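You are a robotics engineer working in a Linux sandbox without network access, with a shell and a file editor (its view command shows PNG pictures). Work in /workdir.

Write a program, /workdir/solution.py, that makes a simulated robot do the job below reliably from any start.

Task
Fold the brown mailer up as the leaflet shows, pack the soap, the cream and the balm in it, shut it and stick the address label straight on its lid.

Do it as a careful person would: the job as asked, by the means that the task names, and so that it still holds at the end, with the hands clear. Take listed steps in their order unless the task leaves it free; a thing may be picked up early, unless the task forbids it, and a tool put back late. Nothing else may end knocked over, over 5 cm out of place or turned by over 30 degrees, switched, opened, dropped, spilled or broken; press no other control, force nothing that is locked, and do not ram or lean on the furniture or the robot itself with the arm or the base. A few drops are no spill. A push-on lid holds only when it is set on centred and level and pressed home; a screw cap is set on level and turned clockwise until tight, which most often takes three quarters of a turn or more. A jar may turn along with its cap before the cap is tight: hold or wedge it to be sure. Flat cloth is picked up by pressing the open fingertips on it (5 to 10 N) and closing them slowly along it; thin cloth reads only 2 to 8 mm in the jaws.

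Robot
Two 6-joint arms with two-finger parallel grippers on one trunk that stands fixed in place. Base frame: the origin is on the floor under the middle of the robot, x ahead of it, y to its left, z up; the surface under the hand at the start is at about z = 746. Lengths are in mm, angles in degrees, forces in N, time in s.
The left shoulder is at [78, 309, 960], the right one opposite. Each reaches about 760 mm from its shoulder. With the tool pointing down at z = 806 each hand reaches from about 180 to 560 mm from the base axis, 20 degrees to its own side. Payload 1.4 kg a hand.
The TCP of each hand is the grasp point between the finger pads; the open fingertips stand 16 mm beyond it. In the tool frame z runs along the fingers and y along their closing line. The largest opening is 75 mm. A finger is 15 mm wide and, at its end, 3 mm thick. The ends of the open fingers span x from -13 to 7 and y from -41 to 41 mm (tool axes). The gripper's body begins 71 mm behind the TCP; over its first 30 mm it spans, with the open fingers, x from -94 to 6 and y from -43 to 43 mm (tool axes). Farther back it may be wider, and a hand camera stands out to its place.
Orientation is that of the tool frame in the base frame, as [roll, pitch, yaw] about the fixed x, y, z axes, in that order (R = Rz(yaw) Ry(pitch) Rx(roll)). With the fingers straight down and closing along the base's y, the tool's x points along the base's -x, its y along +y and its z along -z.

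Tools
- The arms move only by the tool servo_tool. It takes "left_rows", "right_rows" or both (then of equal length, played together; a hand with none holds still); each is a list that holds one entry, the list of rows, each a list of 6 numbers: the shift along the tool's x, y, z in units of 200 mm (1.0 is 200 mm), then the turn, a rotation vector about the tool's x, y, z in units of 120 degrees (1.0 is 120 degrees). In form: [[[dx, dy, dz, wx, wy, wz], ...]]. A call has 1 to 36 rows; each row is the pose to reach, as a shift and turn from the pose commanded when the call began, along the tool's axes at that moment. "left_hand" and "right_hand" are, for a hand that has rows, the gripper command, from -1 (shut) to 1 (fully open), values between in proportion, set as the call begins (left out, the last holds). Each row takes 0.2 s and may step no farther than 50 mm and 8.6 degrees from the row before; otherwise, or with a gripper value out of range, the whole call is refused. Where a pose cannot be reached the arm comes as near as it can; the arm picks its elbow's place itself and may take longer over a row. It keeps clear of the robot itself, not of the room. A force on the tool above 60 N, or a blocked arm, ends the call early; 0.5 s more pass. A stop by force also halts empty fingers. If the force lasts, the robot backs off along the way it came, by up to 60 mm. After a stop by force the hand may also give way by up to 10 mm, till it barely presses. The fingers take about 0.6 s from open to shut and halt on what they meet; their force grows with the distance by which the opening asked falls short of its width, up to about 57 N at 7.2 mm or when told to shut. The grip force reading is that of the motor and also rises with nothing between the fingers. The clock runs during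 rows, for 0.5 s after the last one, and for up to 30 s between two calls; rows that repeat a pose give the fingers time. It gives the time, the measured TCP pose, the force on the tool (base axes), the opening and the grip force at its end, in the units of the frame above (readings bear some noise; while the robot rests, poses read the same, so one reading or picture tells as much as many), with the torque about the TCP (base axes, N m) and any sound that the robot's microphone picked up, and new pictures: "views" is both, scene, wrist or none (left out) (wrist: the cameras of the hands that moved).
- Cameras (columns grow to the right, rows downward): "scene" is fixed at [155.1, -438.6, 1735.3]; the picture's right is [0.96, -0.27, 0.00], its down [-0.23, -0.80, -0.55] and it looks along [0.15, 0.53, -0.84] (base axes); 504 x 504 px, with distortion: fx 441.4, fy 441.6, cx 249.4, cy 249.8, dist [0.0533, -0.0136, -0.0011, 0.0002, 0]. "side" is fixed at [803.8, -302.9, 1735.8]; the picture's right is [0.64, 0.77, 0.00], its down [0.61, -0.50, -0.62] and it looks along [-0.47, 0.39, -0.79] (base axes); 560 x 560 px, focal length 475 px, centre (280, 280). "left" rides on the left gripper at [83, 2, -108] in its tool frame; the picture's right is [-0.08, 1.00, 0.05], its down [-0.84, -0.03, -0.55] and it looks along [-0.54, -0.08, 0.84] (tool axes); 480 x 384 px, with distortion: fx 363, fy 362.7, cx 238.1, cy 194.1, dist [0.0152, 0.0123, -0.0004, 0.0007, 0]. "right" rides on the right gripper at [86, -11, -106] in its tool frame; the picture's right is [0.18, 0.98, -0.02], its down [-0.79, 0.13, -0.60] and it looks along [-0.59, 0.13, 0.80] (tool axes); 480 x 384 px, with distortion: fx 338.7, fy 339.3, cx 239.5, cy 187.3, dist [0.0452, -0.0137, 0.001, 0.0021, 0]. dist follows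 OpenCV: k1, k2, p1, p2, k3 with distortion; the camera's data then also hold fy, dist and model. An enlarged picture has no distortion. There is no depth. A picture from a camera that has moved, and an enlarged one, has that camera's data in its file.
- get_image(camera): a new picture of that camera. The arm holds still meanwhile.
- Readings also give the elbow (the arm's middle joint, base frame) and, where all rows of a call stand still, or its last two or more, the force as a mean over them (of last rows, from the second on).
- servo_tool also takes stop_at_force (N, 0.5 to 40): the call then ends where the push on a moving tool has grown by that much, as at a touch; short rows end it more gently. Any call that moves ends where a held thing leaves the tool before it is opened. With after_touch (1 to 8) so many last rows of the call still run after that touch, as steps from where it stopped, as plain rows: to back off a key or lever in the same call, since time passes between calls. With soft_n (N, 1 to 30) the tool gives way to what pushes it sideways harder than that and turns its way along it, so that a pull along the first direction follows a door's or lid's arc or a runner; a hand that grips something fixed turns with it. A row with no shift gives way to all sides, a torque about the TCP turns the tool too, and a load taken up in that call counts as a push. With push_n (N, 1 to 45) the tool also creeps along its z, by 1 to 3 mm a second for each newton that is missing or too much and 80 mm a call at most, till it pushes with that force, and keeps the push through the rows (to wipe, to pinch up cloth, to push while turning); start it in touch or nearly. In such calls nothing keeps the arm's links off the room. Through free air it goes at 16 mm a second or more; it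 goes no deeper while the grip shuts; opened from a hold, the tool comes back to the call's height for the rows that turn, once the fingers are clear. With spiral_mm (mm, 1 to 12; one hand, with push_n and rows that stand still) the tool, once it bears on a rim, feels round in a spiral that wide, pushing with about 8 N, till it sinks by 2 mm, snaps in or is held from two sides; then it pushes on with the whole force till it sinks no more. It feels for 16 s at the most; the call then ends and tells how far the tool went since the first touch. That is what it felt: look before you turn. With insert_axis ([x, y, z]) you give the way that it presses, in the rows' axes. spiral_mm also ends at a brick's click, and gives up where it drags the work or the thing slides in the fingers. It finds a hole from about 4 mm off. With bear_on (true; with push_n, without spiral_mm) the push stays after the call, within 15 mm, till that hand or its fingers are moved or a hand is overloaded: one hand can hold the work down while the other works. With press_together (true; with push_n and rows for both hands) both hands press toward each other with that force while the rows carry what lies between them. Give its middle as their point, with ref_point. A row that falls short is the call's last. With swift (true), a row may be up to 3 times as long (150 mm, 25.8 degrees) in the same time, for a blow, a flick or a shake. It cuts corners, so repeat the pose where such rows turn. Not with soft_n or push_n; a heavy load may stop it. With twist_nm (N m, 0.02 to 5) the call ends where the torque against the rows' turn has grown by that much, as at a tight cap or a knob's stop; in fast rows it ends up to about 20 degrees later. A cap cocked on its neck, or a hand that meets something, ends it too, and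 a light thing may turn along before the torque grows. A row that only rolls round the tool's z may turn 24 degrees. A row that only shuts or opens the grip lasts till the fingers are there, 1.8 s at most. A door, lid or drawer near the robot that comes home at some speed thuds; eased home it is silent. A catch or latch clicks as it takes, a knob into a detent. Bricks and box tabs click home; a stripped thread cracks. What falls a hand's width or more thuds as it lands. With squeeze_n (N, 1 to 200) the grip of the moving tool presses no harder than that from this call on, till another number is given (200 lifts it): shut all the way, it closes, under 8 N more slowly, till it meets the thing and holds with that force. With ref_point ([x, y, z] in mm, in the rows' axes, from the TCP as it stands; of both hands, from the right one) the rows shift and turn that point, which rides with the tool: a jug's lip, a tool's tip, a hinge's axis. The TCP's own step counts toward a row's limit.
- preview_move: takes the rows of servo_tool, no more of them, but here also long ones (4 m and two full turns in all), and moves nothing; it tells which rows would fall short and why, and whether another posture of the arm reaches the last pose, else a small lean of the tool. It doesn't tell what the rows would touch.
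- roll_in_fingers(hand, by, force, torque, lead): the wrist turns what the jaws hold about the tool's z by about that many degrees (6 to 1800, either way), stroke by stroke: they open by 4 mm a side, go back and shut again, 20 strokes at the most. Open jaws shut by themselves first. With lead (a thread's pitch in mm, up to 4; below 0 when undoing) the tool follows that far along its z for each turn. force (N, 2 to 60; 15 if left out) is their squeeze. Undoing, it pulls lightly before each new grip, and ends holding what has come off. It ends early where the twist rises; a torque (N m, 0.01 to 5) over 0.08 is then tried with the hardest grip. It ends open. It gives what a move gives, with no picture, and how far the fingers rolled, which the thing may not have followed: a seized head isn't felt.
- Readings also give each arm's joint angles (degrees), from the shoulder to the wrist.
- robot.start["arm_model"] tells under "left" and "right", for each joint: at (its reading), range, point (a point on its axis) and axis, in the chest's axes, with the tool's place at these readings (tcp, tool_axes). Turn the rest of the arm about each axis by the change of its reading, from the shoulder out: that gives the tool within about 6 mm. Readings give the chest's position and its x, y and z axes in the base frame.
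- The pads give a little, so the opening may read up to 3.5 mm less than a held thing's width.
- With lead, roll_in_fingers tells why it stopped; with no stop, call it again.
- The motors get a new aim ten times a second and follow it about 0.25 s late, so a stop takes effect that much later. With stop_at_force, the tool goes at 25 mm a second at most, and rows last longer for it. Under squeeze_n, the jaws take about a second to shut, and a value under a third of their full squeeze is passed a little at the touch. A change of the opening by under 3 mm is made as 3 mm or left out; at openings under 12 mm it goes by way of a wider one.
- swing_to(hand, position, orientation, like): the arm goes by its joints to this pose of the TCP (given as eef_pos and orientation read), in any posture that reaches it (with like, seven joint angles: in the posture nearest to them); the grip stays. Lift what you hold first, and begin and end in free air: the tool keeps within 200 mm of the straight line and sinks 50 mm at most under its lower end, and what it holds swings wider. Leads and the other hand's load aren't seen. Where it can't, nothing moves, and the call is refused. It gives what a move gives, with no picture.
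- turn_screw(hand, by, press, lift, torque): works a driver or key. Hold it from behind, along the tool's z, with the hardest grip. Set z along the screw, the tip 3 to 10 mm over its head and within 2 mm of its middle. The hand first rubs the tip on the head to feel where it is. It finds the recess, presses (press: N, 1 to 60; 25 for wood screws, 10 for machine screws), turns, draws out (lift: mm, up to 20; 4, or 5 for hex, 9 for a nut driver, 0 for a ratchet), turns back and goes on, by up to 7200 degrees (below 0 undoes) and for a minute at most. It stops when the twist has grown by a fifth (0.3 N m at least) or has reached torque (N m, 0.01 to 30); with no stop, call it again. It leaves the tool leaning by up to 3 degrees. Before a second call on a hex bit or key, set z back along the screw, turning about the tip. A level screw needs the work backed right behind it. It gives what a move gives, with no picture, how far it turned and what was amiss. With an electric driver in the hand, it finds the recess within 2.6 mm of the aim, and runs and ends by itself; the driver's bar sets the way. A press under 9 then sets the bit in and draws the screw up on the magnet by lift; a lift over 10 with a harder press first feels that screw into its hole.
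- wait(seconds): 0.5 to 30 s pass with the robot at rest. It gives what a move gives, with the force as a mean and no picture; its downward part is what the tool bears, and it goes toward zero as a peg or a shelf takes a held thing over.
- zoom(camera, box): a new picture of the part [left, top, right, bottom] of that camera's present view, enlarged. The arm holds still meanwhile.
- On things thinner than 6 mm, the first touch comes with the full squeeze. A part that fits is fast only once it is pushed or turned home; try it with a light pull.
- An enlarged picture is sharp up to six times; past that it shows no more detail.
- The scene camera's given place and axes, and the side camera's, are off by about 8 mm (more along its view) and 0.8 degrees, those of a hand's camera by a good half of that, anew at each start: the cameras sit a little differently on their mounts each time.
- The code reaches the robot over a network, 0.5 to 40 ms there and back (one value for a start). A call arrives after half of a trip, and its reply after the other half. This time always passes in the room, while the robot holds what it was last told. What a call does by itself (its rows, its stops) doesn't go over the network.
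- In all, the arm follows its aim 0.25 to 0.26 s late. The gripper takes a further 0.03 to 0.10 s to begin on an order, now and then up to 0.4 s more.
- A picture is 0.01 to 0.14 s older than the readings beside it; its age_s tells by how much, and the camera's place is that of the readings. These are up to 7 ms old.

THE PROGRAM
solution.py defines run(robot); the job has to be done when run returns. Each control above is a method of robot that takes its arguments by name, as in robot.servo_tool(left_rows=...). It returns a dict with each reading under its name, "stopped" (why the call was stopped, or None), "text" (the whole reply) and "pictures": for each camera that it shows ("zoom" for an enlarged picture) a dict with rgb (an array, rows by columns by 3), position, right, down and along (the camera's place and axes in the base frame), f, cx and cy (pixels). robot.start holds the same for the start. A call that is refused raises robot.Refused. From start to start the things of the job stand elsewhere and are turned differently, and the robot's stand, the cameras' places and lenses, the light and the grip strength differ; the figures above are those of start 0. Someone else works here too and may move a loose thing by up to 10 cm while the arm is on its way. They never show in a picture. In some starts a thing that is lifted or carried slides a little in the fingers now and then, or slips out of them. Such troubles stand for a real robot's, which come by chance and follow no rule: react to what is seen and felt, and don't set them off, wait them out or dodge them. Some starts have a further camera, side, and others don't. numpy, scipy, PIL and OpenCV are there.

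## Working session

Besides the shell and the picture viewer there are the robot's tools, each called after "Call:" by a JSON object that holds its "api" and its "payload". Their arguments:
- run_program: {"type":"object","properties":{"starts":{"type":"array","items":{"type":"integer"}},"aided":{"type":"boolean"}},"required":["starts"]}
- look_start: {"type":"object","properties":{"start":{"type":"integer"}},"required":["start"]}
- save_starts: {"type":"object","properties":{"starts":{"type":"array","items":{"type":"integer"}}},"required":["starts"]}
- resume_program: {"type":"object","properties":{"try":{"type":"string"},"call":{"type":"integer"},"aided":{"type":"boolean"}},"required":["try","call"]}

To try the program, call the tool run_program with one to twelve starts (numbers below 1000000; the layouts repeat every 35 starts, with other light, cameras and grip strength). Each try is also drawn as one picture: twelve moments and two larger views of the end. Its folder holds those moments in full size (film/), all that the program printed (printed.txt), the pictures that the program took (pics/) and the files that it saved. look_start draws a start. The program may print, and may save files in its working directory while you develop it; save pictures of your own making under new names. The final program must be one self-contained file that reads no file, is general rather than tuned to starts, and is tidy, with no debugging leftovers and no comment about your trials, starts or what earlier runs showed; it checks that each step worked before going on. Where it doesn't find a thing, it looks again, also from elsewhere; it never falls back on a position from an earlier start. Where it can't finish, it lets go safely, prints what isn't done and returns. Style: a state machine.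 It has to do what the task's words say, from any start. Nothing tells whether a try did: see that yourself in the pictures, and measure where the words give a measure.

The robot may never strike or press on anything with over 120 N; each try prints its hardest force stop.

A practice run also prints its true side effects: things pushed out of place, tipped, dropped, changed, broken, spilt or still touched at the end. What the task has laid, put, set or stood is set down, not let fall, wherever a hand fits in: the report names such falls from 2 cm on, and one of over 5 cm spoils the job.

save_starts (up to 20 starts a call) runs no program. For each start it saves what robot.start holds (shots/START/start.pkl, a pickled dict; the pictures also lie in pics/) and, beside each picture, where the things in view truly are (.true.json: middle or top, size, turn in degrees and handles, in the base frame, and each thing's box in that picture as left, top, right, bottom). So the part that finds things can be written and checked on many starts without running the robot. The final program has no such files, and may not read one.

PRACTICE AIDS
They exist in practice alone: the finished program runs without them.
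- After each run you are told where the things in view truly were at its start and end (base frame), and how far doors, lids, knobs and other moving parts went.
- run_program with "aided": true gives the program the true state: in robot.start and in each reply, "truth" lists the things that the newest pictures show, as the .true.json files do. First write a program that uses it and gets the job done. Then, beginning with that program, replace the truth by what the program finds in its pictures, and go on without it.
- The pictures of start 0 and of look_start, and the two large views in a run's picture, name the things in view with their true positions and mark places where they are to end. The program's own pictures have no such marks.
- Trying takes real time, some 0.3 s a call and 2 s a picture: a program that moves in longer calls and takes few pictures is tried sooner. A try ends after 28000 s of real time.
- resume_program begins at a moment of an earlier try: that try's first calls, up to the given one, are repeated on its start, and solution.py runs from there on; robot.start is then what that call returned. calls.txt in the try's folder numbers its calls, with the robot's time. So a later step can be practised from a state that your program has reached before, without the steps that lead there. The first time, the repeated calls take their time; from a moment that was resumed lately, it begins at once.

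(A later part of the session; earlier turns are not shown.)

View /workdir/view/a.png

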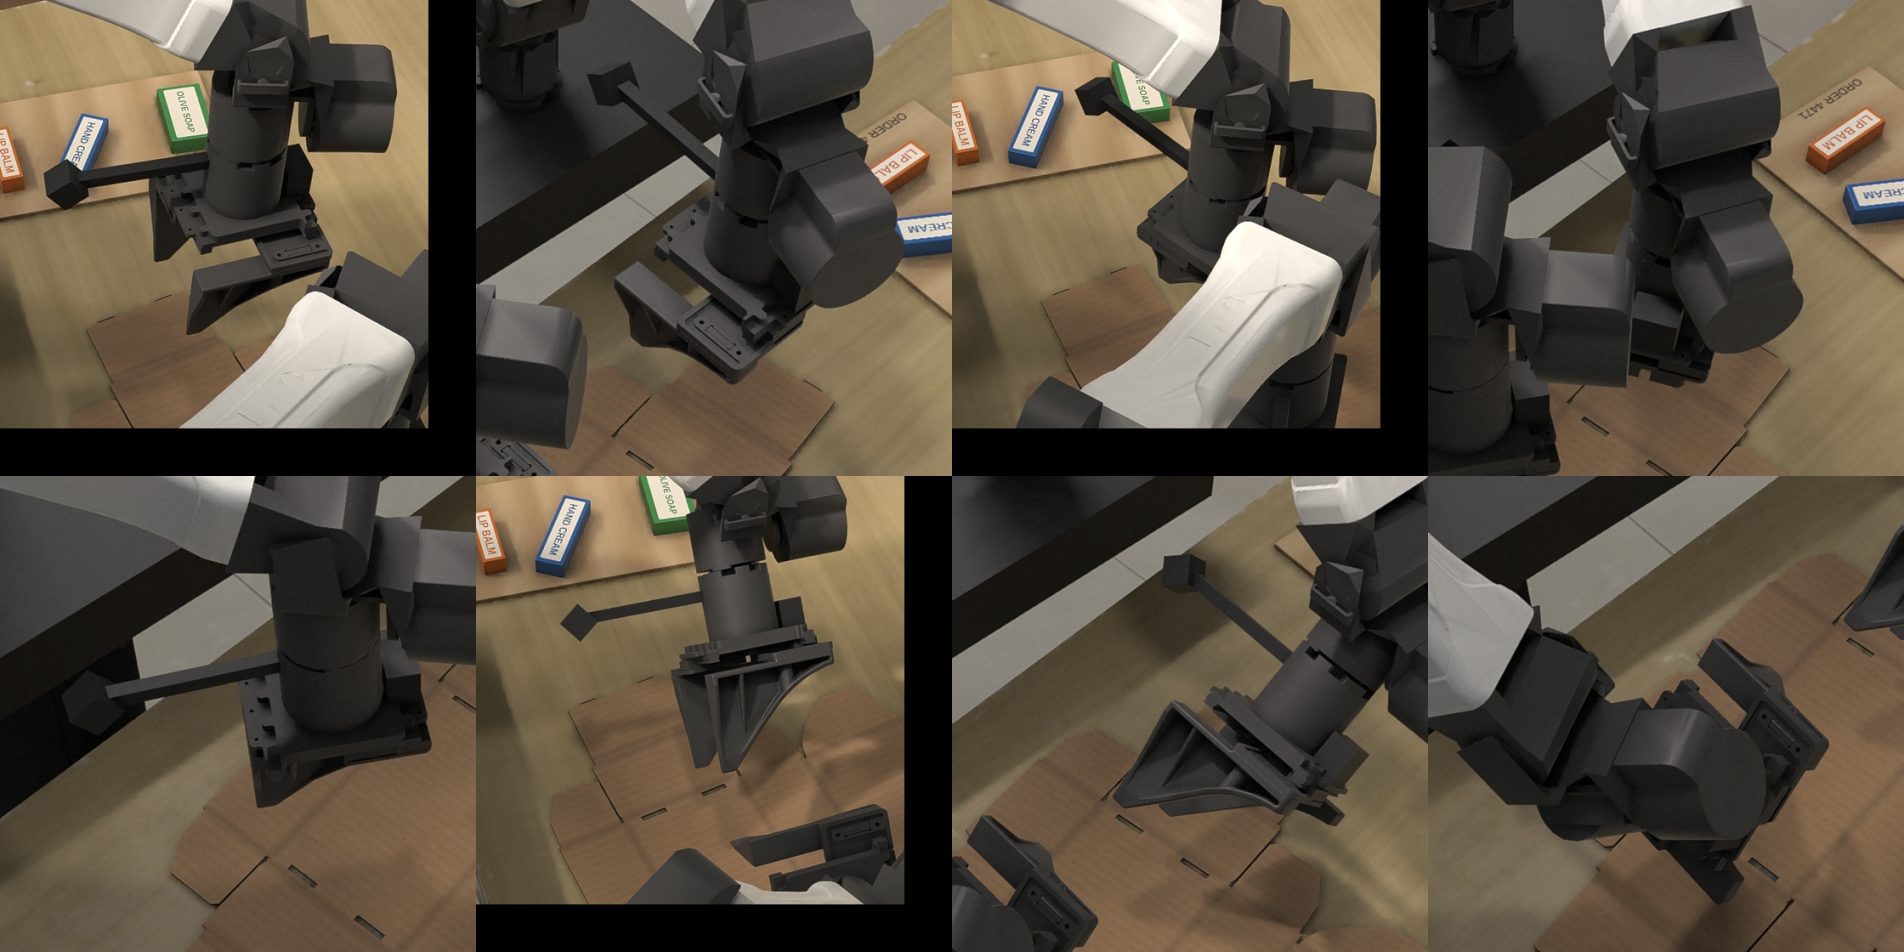

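View /workdir/view/b.png

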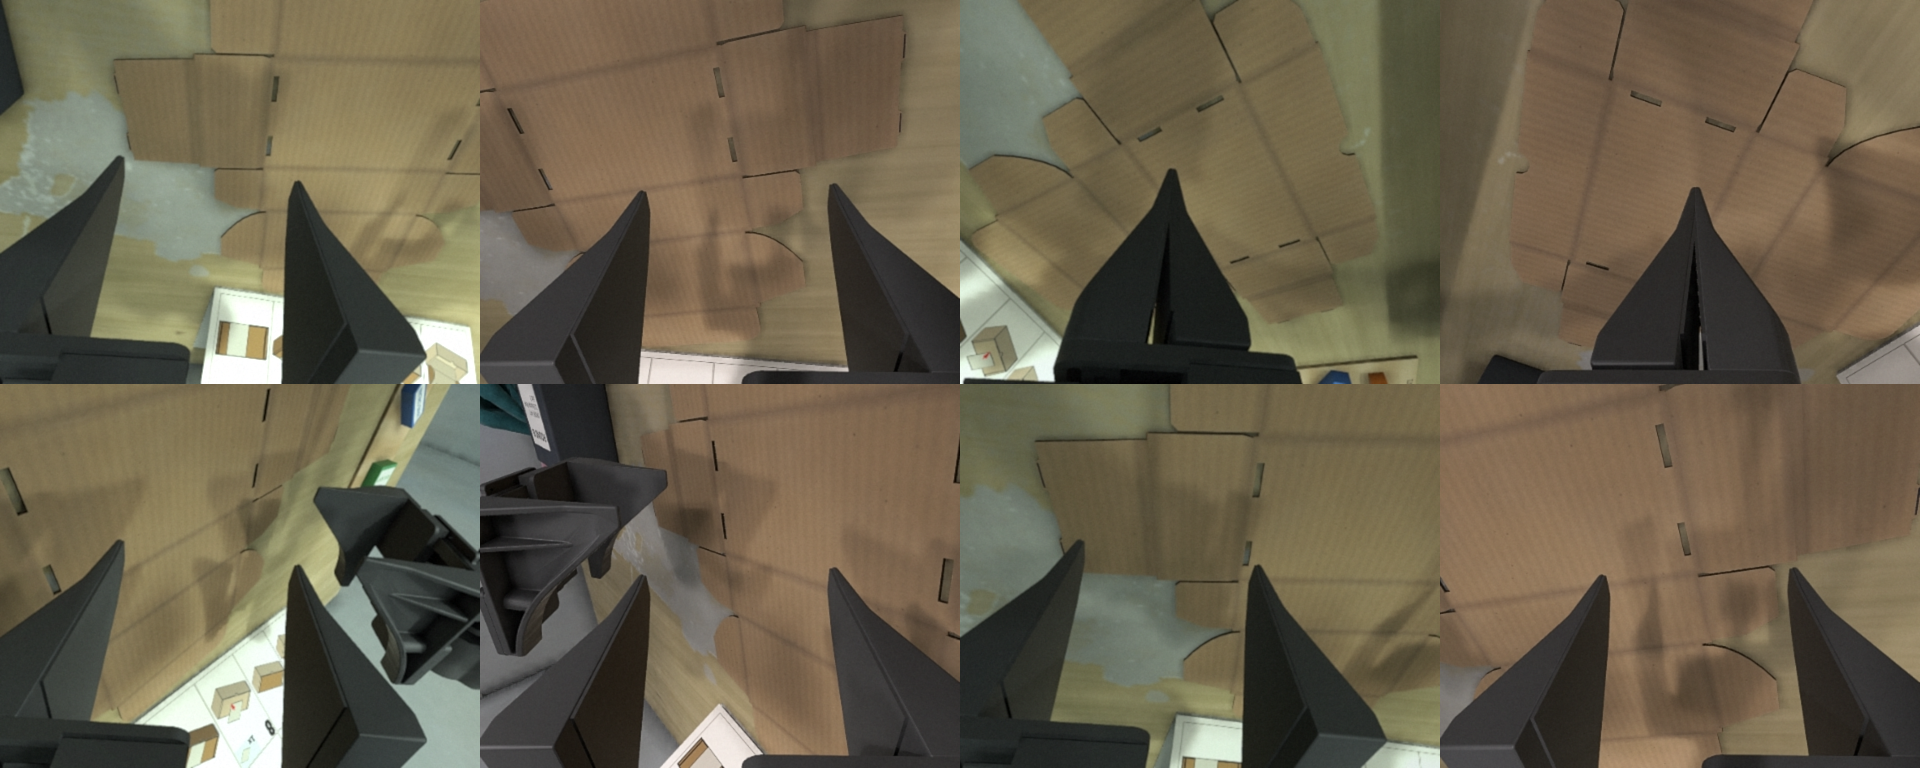

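```bash
cd /workdir; mkdir -p src exp
cat > src/a_kin.py <<'E'
import math

import cv2
import numpy as np
from scipy import ndimage
from scipy.optimize import least_squares
from scipy.spatial.transform import Rotation

HANDS = ("left", "right")
JOINTS = [0, 1, 3, 4, 5, 6]
EX, EY, EZ = np.eye(3)
DOWN = np.diag([-1.0, 1.0, -1.0])


# ---------------------------------------------------------------- geometry

def vec(*a):
    return np.array(a, float)


def unit(v):
    return v / np.linalg.norm(v, axis=-1, keepdims=True)


def rot(axis, deg):
    x, y, z = axis
    k = np.array([[0, -z, y], [z, 0, -x], [-y, x, 0]], float)
    a = math.radians(deg)
    return np.eye(3) + math.sin(a) * k + (1 - math.cos(a)) * (k @ k)


def rotvec(w):
    n = math.sqrt(w[0] ** 2 + w[1] ** 2 + w[2] ** 2)
    return rot(np.asarray(w) / n, n) if n > 1e-12 else np.eye(3)


def logrot(r):
    return Rotation.from_matrix(r).as_rotvec(degrees=True)


def frame(r=None, p=None):
    t = np.eye(4)
    if r is not None:
        t[:3, :3] = r
    if p is not None:
        t[:3, 3] = p
    return t


def inv(t):
    return frame(t[:3, :3].T, -t[:3, :3].T @ t[:3, 3])


def apply(t, pts):
    return np.asarray(pts, float) @ t[:3, :3].T + t[:3, 3]


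def hinge(point, axis, deg):
    r = rot(axis, deg)
    return frame(r, point - r @ point)


def wrap(deg, period=360.0):
    return (deg + period / 2) % period - period / 2


def blend(a, b, s):
    w = logrot(a[:3, :3].T @ b[:3, :3])
    return frame(a[:3, :3] @ rotvec(w * s), a[:3, 3] + s * (b[:3, 3] - a[:3, 3]))


def gap(a, b):
    """Shift (mm) and turn (degrees), in base axes, that lead from pose a to pose b."""
    return np.r_[b[:3, 3] - a[:3, 3], logrot(b[:3, :3] @ a[:3, :3].T)]


def nudge(t, d):
    return frame(rotvec(d[3:]) @ t[:3, :3], t[:3, 3] + d[:3])


class Chain:
    """Forward and inverse kinematics of one arm, from the model that the robot gives."""

    def __init__(self, start, hand):
        m = start["arm_model"][hand]
        chest = frame(np.array(start["chest axes"], float).T, start["chest position"])
        self.at = np.array(m["at"], float)[JOINTS]
        self.low, self.high = np.array(m["range"], float)[JOINTS].T
        self.points = apply(chest, np.array(m["point"], float)[JOINTS])
        self.axes = unit(np.array(m["axis"], float)[JOINTS] @ chest[:3, :3].T)
        tool = chest @ frame(np.array(m["tool_axes"], float).T, m["tcp"])
        self.tool = frame(Rotation.from_matrix(tool[:3, :3]).as_matrix(), tool[:3, 3])

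    def links(self, q):
        t, points, axes = np.eye(4), [], []
        for p, a, d in zip(self.points, self.axes, q - self.at):
            points.append(t[:3, :3] @ p + t[:3, 3])
            axes.append(t[:3, :3] @ a)
            t = t @ hinge(p, a, d)
        return t @ self.tool, np.array(points), np.array(axes)

    def jacobian(self, q):
        t, points, axes = self.links(q)
        return t, np.vstack([np.cross(axes, t[:3, 3] - points).T * math.pi / 180, axes.T])

    def solve(self, target, q):
        """Joint angles nearest to the pose, and by how much (mm plus degrees) they miss it."""
        q = np.array(q, float)
        weight = vec(1, 1, 1, 3, 3, 3)
        for _ in range(60):
            t, jac = self.jacobian(q)
            err = gap(t, target)
            if np.abs(err).max() < 0.01:
                break
            jac = jac * weight[:, None]
            step = np.linalg.solve(jac.T @ jac + 0.02 * np.eye(6), jac.T @ (err * weight))
            q = np.clip(q + step * min(1.0, 20 / np.abs(step).max()), self.low, self.high)
        return q, float(np.linalg.norm(err))
E
cat > tools/t1.py <<'E'
import sys; sys.path[:0]=['src','tools']
from a_kin import *
import pickle
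np.set_printoptions(precision=2,suppress=True,linewidth=200)
s=pickle.load(open('shots/0/start.pkl','rb'))
L=pickle.load(open('runs/004_start0/log.pkl','rb'))
for h in HANDS:
    c=Chain(s,h)
    for tag,cmd,r,dt in L[:16]:
        if h+'_eef_pos' in r:
            T=frame(Rotation.from_euler('xyz',r[h+'_orientation'],degrees=True).as_matrix(),r[h+'_eef_pos'])
            q=np.array(r[h+'_joint angles'])[JOINTS]
            out=[gap(c.links(q)[0],T),c.solve(T,q)[0]-q]
            if h in r['pictures']:
                p=r['pictures'][h]; C=frame(np.c_[p['right'],p['down'],p['along']],p['position'])
                M=inv(T)@C; out+=[M[:3,3],logrot(M[:3,:3])]
            print(*out)
E
python3 tools/t1.py
cat > exp/calib.py <<'E'
import pickle
def readpose(r,h): return frame(Rotation.from_euler('xyz',r[h+'_orientation'],degrees=True).as_matrix(),r[h+'_eef_pos'])
def run(robot):
    log=[('start',robot.start)]
    ch={h:Chain(robot.start,h) for h in HANDS}
    cmd={h:readpose(robot.start,h) for h in HANDS}
    qs={h:ch[h].at.copy() for h in HANDS}
    def go(tg,views=None,grip=None):
        q1={h:ch[h].solve(T,qs[h])[0] for h,T in tg.items()}
        n=int(max(np.abs(q1[h]-qs[h]).sum() for h in tg)/7)+2
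        paths={h:[ch[h].links(qs[h]+(q1[h]-qs[h])*(i+1)/n)[0] for i in range(n)] for h in tg}
        for h in tg: paths[h]+=[paths[h][-1]]*2; qs[h]=q1[h]
        for k in range(0,n+2,36):
            kw={}
            for h in tg:
                rows=[]
                for T in paths[h][k:k+36]:
                    D=inv(cmd[h])@T; rows.append(list(np.r_[D[:3,3]/200,logrot(D[:3,:3])/120]))
                kw[h+'_rows']=[rows]; cmd[h]=T
                if grip is not None: kw[h+'_hand']=grip
            if views and k+36>=n+2: kw['views']=views
            r=robot.servo_tool(**kw)
        log.append((dict(cmd),r))
    m=[t for t in robot.start['truth'] if t['name']=='brown mailer'][0]
    c=np.array(m['centre']); rng=np.random.default_rng(1)
    home=dict(cmd)
    for h in HANDS:
        s=1 if h=='left' else -1
        k=0
        while k<30:
            R=rot(EX,-s*rng.uniform(-25,55))@rot(EY,rng.uniform(-45,20))@rot(EZ,-s*rng.uniform(-70,130))@DOWN
            p=c+vec(rng.uniform(-60,110),s*rng.uniform(-40,170),rng.uniform(70,170))
            T=frame(R,p); q,e=ch[h].solve(T,qs[h])
            if e>.1 or (q-ch[h].low).min()<4 or (ch[h].high-q).min()<4: continue
            C=apply(T,[84,0,-107]); a=R@vec(-.56,0,.83)
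            if a[2]>-.6: continue
            X=C+a*(c[2]-C[2])/a[2]
            if np.linalg.norm(X-c-vec(30,0,0))>130: continue
            go({h:T},'wrist'); k+=1
        go({h:home[h]})
    if abs(c[0]-387)<1 and abs(c[1]-97)<1:
        cam=robot.start['pictures']['scene']
        P=vec(380,130,900); d=unit(P-cam['position']); z=unit(np.cross(d,vec(-1,0,0))); 
        if z[2]>0: z=-z
        for y in (d,np.cross(z,-d)):
            if y is d and np.cross(y,z)[0]>0: y=-y
            T=frame(np.c_[np.cross(y,z),y,z],P)
            for g in (1,-1):
                go({'left':T},'wrist',g)
                for off,half in ((vec(-30,0,-30),42),(vec(-30,0,-90),84)):
                    D=apply(T,off)-cam['position']; u=cam['f']*(D@cam['right'])/(D@cam['along'])+cam['cx']; v=cam['f']*(D@cam['down'])/(D@cam['along'])+cam['cy']
                    log.append((dict(cmd),robot.zoom(camera='scene',box=[int(u-half),int(v-half),int(u+half),int(v+half)])))
    pickle.dump(log,open('log.pkl','wb'))
E
cat src/a_kin.py exp/calib.py > solution.py
```

```text
[-0.46 -0.16  0.13 -0.07 -0.04  0.11] [-0.07 -0.1   0.08  0.02 -0.08  0.04]
[-0.46 -0.16  0.13 -0.07 -0.04  0.11] [-0.07 -0.1   0.08  0.02 -0.08  0.04]
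[ 0.2  -0.27  0.32 -0.    0.    0.01] [ 0.03  0.05 -0.14  0.09 -0.    0.04] [  82.64   -0.05 -105.63] [-22.79 -29.31  90.45]
[ 0.16 -0.09  0.31  0.    0.01  0.01] [ 0.    0.03 -0.11  0.09 -0.    0.01] [  82.82   -0.31 -105.7 ] [-22.8  -29.39  90.42]
[-0.42 -0.38  0.71  0.05  0.03  0.02] [ 0.07 -0.19  0.1   0.01  0.05  0.14] [  82.43    0.14 -105.88] [-22.82 -29.32  90.39]
[-0.47  0.02  0.11  0.05  0.1   0.01] [ 0.03 -0.   -0.    0.11  0.03  0.03] [  82.91   -0.45 -105.84] [-22.79 -29.34  90.48]
[ 0.11 -0.21 -0.01 -0.03 -0.03  0.01] [ 0.02  0.   -0.   -0.03 -0.02  0.03]
[-0.62 -0.06  0.19 -0.02  0.09  0.02] [-0.01 -0.05  0.03  0.11  0.04 -0.03]
[-0.62 -0.06  0.19 -0.02  0.09  0.02] [-0.01 -0.05  0.03  0.11  0.04 -0.03]
[-0.43  0.08  0.57 -0.01  0.06  0.02] [ 0.04 -0.02 -0.09  0.16 -0.02  0.02] [  84.76  -10.82 -104.97] [-31.7  -24.71  76.83]
[-0.56 -0.13  0.43  0.05  0.    0.12] [ 0.03 -0.2   0.24 -0.07 -0.04 -0.09] [  84.49  -10.87 -105.43] [-31.75 -24.7   76.89]
[-0.36 -0.16 -0.09 -0.04  0.06 -0.02] [ 0.01 -0.04  0.08  0.01  0.03  0.03] [  84.72  -10.91 -105.63] [-31.66 -24.73  76.89]
[-0.34  0.51  0.28  0.02  0.02  0.12] [ 0.08  0.01 -0.07  0.07 -0.03 -0.04] [  84.87  -10.65 -105.36] [-31.7  -24.75  76.9 ]
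[-0.39  0.24  0.13  0.01  0.02  0.02] [ 0.05 -0.04  0.05  0.   -0.02  0.03]
```

Call:
{"api": "run_program", "payload": {"starts": [0,6,26], "aided": true}}

```text
start 0: the program ran to its end; ended at 390 s after 87 calls; force stops 0; side effects: none; picture: runs/005_start0/film.png
truly, at the start (base frame, mm): brown mailer middle [387.0, 97.0, 747.0], turned -80.0 degrees; soap middle [457.0, 540.0, 761.0], turned -94.0 degrees; brown mailer inside top [391.0, 98.0, 748.0], turned -80.0 degrees; cream middle [343.0, 519.0, 761.0], turned -121.0 degrees; balm middle [268.0, 531.0, 761.0], turned -90.0 degrees; address label middle [344.0, -276.0, 821.0], turned -88.0 degrees; label feeder middle [370.0, -275.0, 783.0], turned -88.0 degrees; teal t-shirt middle [353.0, -516.0, 782.0], its own corners (two of the hem, then the upper outer ends) [[357.0, -595.0, 747.0], [341.0, -522.0, 747.0], [442.0, -460.0, 747.0], [274.0, -575.0, 747.0]], the middle of its top edge [360.0, -431.0, 750.0], 19% lying open; order board middle [351.0, 542.0, 749.0], turned -92.0 degrees; brown mailer left inner wall middle [351.0, 293.0, 747.0], turned to 0.0 degrees (shut 90.0, open 0.0); brown mailer left wall top middle [357.0, 260.0, 747.0], turned to 0.0 degrees (shut 90.0, open 0.0); brown mailer left outer wall middle [364.0, 225.0, 747.0], turned to -0.0 degrees (shut 90.0, open 0.0); left drawer of the table middle [328.0, 381.0, 651.0], slid to 40.7 (shut 0.0, open 310.0); brown mailer left front ear middle [280.0, 200.0, 747.0], turned to -0.0 degrees (shut 90.0, open 0.0); washcloth middle [559.0, -463.0, 767.0], its own corners [[551.0, -512.0, 748.0], [616.0, -420.0, 748.0], [523.0, -445.0, 785.0], [470.0, -539.0, 748.0]], 28% lying open; brown mailer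 left back ear middle [451.0, 231.0, 747.0], turned to 0.0 degrees (shut 90.0, open 0.0)
truly, at the end (base frame, mm): brown mailer middle [387.0, 97.0, 747.0], turned -80.0 degrees; soap middle [457.0, 540.0, 761.0], turned -94.0 degrees; brown mailer inside top [391.0, 98.0, 748.0], turned -80.0 degrees; cream middle [343.0, 519.0, 761.0], turned -121.0 degrees; balm middle [268.0, 531.0, 761.0], turned -90.0 degrees; address label middle [344.0, -276.0, 821.0], turned -88.0 degrees; brown mailer back wall middle [474.0, 113.0, 747.0], turned to -0.0 degrees (shut 90.0, open 0.0); brown mailer left outer wall middle [364.0, 225.0, 747.0], turned to -0.0 degrees (shut 90.0, open 0.0); brown mailer front wall middle [300.0, 82.0, 747.0], turned to 0.0 degrees (shut 90.0, open 0.0); brown mailer left back ear middle [451.0, 231.0, 747.0], turned to 0.0 degrees (shut 90.0, open 0.0); label feeder middle [370.0, -275.0, 783.0], turned -88.0 degrees; brown mailer left front ear middle [280.0, 200.0, 747.0], turned to -0.0 degrees (shut 90.0, open 0.0); brown mailer left wall top middle [357.0, 260.0, 747.0], turned to 0.0 degrees (shut 90.0, open 0.0); brown mailer left inner wall middle [351.0, 293.0, 747.0], turned to 0.0 degrees (shut 90.0, open 0.0); brown mailer right outer wall middle [410.0, -30.0, 747.0], turned to -0.0 degrees (shut 90.0, open 0.0); brown mailer lid middle [558.0, 129.0, 747.0], turned to -0.0 degrees (shut 90.0, open 0.0)
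truly, parts that move: brown mailer left inner wall turns from 90 (shut) to 0 (open) degrees: 0 at the start, 0 to 0 on the way, 0 at the end; brown mailer left wall top turns from 90 (shut) to 0 (open) degrees: 0 at the start, 0 to 0 on the way, 0 at the end; brown mailer left outer wall turns from 90 (shut) to 0 (open) degrees: -0 at the start, -0 to -0 on the way, -0 at the end; left drawer of the table slides from 0 (shut) to 310 (open) mm: 40.7 at the start, 40.7 to 40.7 on the way, 40.7 at the end; brown mailer left front ear turns from 90 (shut) to 0 (open) degrees: -0 at the start, -0 to -0 on the way, -0 at the end; brown mailer left back ear turns from 90 (shut) to 0 (open) degrees: 0 at the start, 0 to 0 on the way, 0 at the end; brown mailer back wall turns from 90 (shut) to 0 (open) degrees: -0 at the start, -0 to -0 on the way, -0 at the end; brown mailer front wall turns from 90 (shut) to 0 (open) degrees: 0 at the start, 0 to 0 on the way, 0 at the end

start 6: the program ran to its end; ended at 348 s after 68 calls; force stops 0; side effects: none; picture: runs/005_start6/film.png
truly, at the start (base frame, mm): brown mailer middle [447.0, 0.0, 745.0], turned -82.0 degrees; soap middle [569.0, 359.0, 758.0], turned 129.0 degrees; brown mailer inside top [451.0, 0.0, 746.0], turned -82.0 degrees; cream middle [650.0, 372.0, 758.0], turned -35.0 degrees; balm middle [702.0, 407.0, 758.0], turned -22.0 degrees; address label middle [470.0, -373.0, 818.0], turned -108.0 degrees; brown mailer right front ear middle [377.0, -131.0, 745.0], turned to -0.0 degrees (shut 90.0, open 0.0); brown mailer front wall middle [360.0, -12.0, 745.0], turned to 0.0 degrees (shut 90.0, open 0.0); brown mailer right outer wall middle [464.0, -129.0, 745.0], turned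 to -0.0 degrees (shut 90.0, open 0.0); brown mailer right wall top middle [469.0, -163.0, 745.0], turned to 0.0 degrees (shut 90.0, open 0.0); brown mailer right inner wall middle [474.0, -197.0, 745.0], turned to 0.0 degrees (shut 90.0, open 0.0); brown mailer left front ear middle [344.0, 107.0, 745.0], turned to -0.0 degrees (shut 90.0, open 0.0); brown mailer right back ear middle [549.0, -107.0, 745.0], turned to 0.0 degrees (shut 90.0, open 0.0); brown mailer back wall middle [534.0, 12.0, 745.0], turned to -0.0 degrees (shut 90.0, open 0.0); brown mailer left outer wall middle [429.0, 129.0, 745.0], turned to -0.0 degrees (shut 90.0, open 0.0); brown mailer left wall top middle [424.0, 163.0, 745.0], turned to 0.0 degrees (shut 90.0, open 0.0)
truly, at the end (base frame, mm): brown mailer middle [447.0, 0.0, 745.0], turned -82.0 degrees; soap middle [569.0, 359.0, 758.0], turned 129.0 degrees; brown mailer inside top [451.0, 0.0, 746.0], turned -82.0 degrees; cream middle [650.0, 372.0, 758.0], turned -35.0 degrees; balm middle [702.0, 407.0, 758.0], turned -22.0 degrees; address label middle [470.0, -373.0, 818.0], turned -108.0 degrees; brown mailer right front ear middle [377.0, -131.0, 745.0], turned to -0.0 degrees (shut 90.0, open 0.0); brown mailer front wall middle [360.0, -12.0, 745.0], turned to 0.0 degrees (shut 90.0, open 0.0); brown mailer right outer wall middle [464.0, -129.0, 745.0], turned to -0.0 degrees (shut 90.0, open 0.0); brown mailer right wall top middle [469.0, -163.0, 745.0], turned to 0.0 degrees (shut 90.0, open 0.0); brown mailer right inner wall middle [474.0, -197.0, 745.0], turned to 0.0 degrees (shut 90.0, open 0.0); brown mailer left front ear middle [344.0, 107.0, 745.0], turned to -0.0 degrees (shut 90.0, open 0.0); brown mailer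 right back ear middle [549.0, -107.0, 745.0], turned to 0.0 degrees (shut 90.0, open 0.0); brown mailer back wall middle [534.0, 12.0, 745.0], turned to -0.0 degrees (shut 90.0, open 0.0); brown mailer left outer wall middle [429.0, 129.0, 745.0], turned to -0.0 degrees (shut 90.0, open 0.0); brown mailer left wall top middle [424.0, 163.0, 745.0], turned to 0.0 degrees (shut 90.0, open 0.0)
truly, parts that move: brown mailer right front ear turns from 90 (shut) to 0 (open) degrees: -0 at the start, -0 to -0 on the way, -0 at the end; brown mailer front wall turns from 90 (shut) to 0 (open) degrees: 0 at the start, 0 to 0 on the way, 0 at the end; brown mailer right outer wall turns from 90 (shut) to 0 (open) degrees: -0 at the start, -0 to -0 on the way, -0 at the end; brown mailer right wall top turns from 90 (shut) to 0 (open) degrees: 0 at the start, 0 to 0 on the way, 0 at the end; brown mailer right inner wall turns from 90 (shut) to 0 (open) degrees: 0 at the start, 0 to 0 on the way, 0 at the end; brown mailer left front ear turns from 90 (shut) to 0 (open) degrees: -0 at the start, -0 to -0 on the way, -0 at the end; brown mailer right back ear turns from 90 (shut) to 0 (open) degrees: 0 at the start, 0 to 0 on the way, 0 at the end; brown mailer back wall turns from 90 (shut) to 0 (open) degrees: -0 at the start, -0 to -0 on the way, -0 at the end

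start 26: the program ran to its end; ended at 391 s after 78 calls; force stops 0; side effects: none; picture: runs/005_start26/film.png
truly, at the start (base frame, mm): brown mailer middle [393.0, 29.0, 744.0], turned -81.0 degrees; soap middle [544.0, 525.0, 757.0], turned -110.0 degrees; brown mailer inside top [397.0, 30.0, 745.0], turned -81.0 degrees; cream middle [483.0, 458.0, 757.0], turned -48.0 degrees; balm middle [401.0, 429.0, 756.0], turned 111.0 degrees; address label middle [399.0, -298.0, 817.0], turned -86.0 degrees; label feeder middle [425.0, -296.0, 780.0], turned -86.0 degrees; teal t-shirt middle [355.0, -536.0, 779.0], its own corners (two of the hem, then the upper outer ends) [[355.0, -615.0, 744.0], [343.0, -542.0, 744.0], [448.0, -486.0, 743.0], [272.0, -590.0, 743.0]], the middle of its top edge [367.0, -452.0, 747.0], 19% lying open; brown mailer right inner wall middle [425.0, -167.0, 744.0], turned to 0.0 degrees (shut 90.0, open 0.0); brown mailer right wall top middle [419.0, -133.0, 744.0], turned to 0.0 degrees (shut 90.0, open 0.0); washcloth middle [564.0, -496.0, 764.0], its own corners [[553.0, -544.0, 745.0], [624.0, -456.0, 745.0], [529.0, -475.0, 782.0], [471.0, -566.0, 745.0]], 28% lying open; right drawer of the table middle [379.0, -239.0, 647.0], slid to 50.2 (shut 0.0, open 310.0); brown mailer right front ear middle [327.0, -103.0, 744.0], turned to -0.0 degrees (shut 90.0, open 0.0); brown mailer right outer wall middle [414.0, -99.0, 744.0], turned to -0.0 degrees (shut 90.0, open 0.0); order board middle [486.0, 464.0, 745.0], turned -57.0 degrees; brown mailer right back ear middle [498.0, -75.0, 744.0], turned to 0.0 degrees (shut 90.0, open 0.0)
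truly, at the end (base frame, mm): brown mailer middle [393.0, 29.0, 744.0], turned -81.0 degrees; soap middle [544.0, 525.0, 757.0], turned -110.0 degrees; brown mailer inside top [397.0, 30.0, 745.0], turned -81.0 degrees; cream middle [483.0, 458.0, 757.0], turned -48.0 degrees; balm middle [401.0, 429.0, 756.0], turned 111.0 degrees; address label middle [399.0, -298.0, 817.0], turned -86.0 degrees; label feeder middle [425.0, -296.0, 780.0], turned -86.0 degrees; teal t-shirt middle [355.0, -536.0, 779.0], its own corners (two of the hem, then the upper outer ends) [[355.0, -615.0, 744.0], [343.0, -542.0, 744.0], [448.0, -486.0, 743.0], [272.0, -590.0, 743.0]], the middle of its top edge [367.0, -452.0, 747.0], 19% lying open; brown mailer right inner wall middle [425.0, -167.0, 744.0], turned to 0.0 degrees (shut 90.0, open 0.0); brown mailer right wall top middle [419.0, -133.0, 744.0], turned to 0.0 degrees (shut 90.0, open 0.0); right drawer of the table middle [379.0, -239.0, 647.0], slid to 50.2 (shut 0.0, open 310.0); washcloth middle [564.0, -496.0, 764.0], its own corners [[553.0, -544.0, 745.0], [624.0, -456.0, 745.0], [529.0, -475.0, 782.0], [471.0, -566.0, 745.0]], 28% lying open; brown mailer right front ear middle [327.0, -103.0, 744.0], turned to -0.0 degrees (shut 90.0, open 0.0); brown mailer right outer wall middle [414.0, -99.0, 744.0], turned to -0.0 degrees (shut 90.0, open 0.0); order board middle [486.0, 464.0, 745.0], turned -57.0 degrees; brown mailer right back ear middle [498.0, -75.0, 744.0], turned to 0.0 degrees (shut 90.0, open 0.0)
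truly, parts that move: brown mailer right inner wall turns from 90 (shut) to 0 (open) degrees: 0 at the start, 0 to 0 on the way, 0 at the end; brown mailer right wall top turns from 90 (shut) to 0 (open) degrees: 0 at the start, 0 to 0 on the way, 0 at the end; right drawer of the table slides from 0 (shut) to 310 (open) mm: 50.2 at the start, 50.2 to 50.2 on the way, 50.2 at the end; brown mailer right front ear turns from 90 (shut) to 0 (open) degrees: -0 at the start, -0 to -0 on the way, -0 at the end; brown mailer right outer wall turns from 90 (shut) to 0 (open) degrees: -0 at the start, -0 to -0 on the way, -0 at the end; brown mailer right back ear turns from 90 (shut) to 0 (open) degrees: 0 at the start, 0 to 0 on the way, 0 at the end; brown mailer back wall turns from 90 (shut) to 0 (open) degrees: -0 at the start, -0 to -0 on the way, -0 at the end; brown mailer left back ear turns from 90 (shut) to 0 (open) degrees: 0 at the start, 0 to 0 on the way, 0 at the end
```

```bash
cd /workdir; python3 -c "
import sys,glob; sys.path[:0]=['tools','src']
from sheet import *
from a_kin import *
from rect0 import proj
L=pickle.load(open('runs/005_start0/log.pkl','rb'))
ims=[];k=0
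for cmd,r in L[1:]:
    if 'left_eef_pos' in r: T=frame(Rotation.from_euler('xyz',r['left_orientation'],degrees=True).as_matrix(),r['left_eef_pos'])
    if 'zoom' in r['pictures']:
        p=r['pictures']['zoom']; big=k%2; s=1.5 if big else 3; n=200 if big else 100
        A,B=np.meshgrid(np.arange(-n,n,1/s),np.arange(-n,n,1/s))
        zo=-90 if big else -40
        X=np.stack([A-30,0*A,B+zo],-1) if k<4 else np.stack([0*A,A,B+zo],-1)
        uv=proj(p,apply(T,X)).astype(np.float32)
        im=cv2.remap(p['rgb'],uv[...,0],uv[...,1],cv2.INTER_CUBIC); im=(255*(im/255)**.55).astype(np.uint8)
        g=im.copy()
        for a in range(-n,n,20):
            x=int((a+n+(10 if k<4 else 0))*s); cv2.line(g,(x,0),(x,600),(0,255,255)); y=int((a+n+(10 if big else 0))*s); cv2.line(g,(0,y),(600,y),(0,255,255))
        im=cv2.addWeighted(im,.8,g,.2,0)
        if k in(0,1,2,4,5,6): ims.append(im[:600,:600])
        k+=1
sheet(ims,3,'view/a.png')
"
```

```text
(no output)
```

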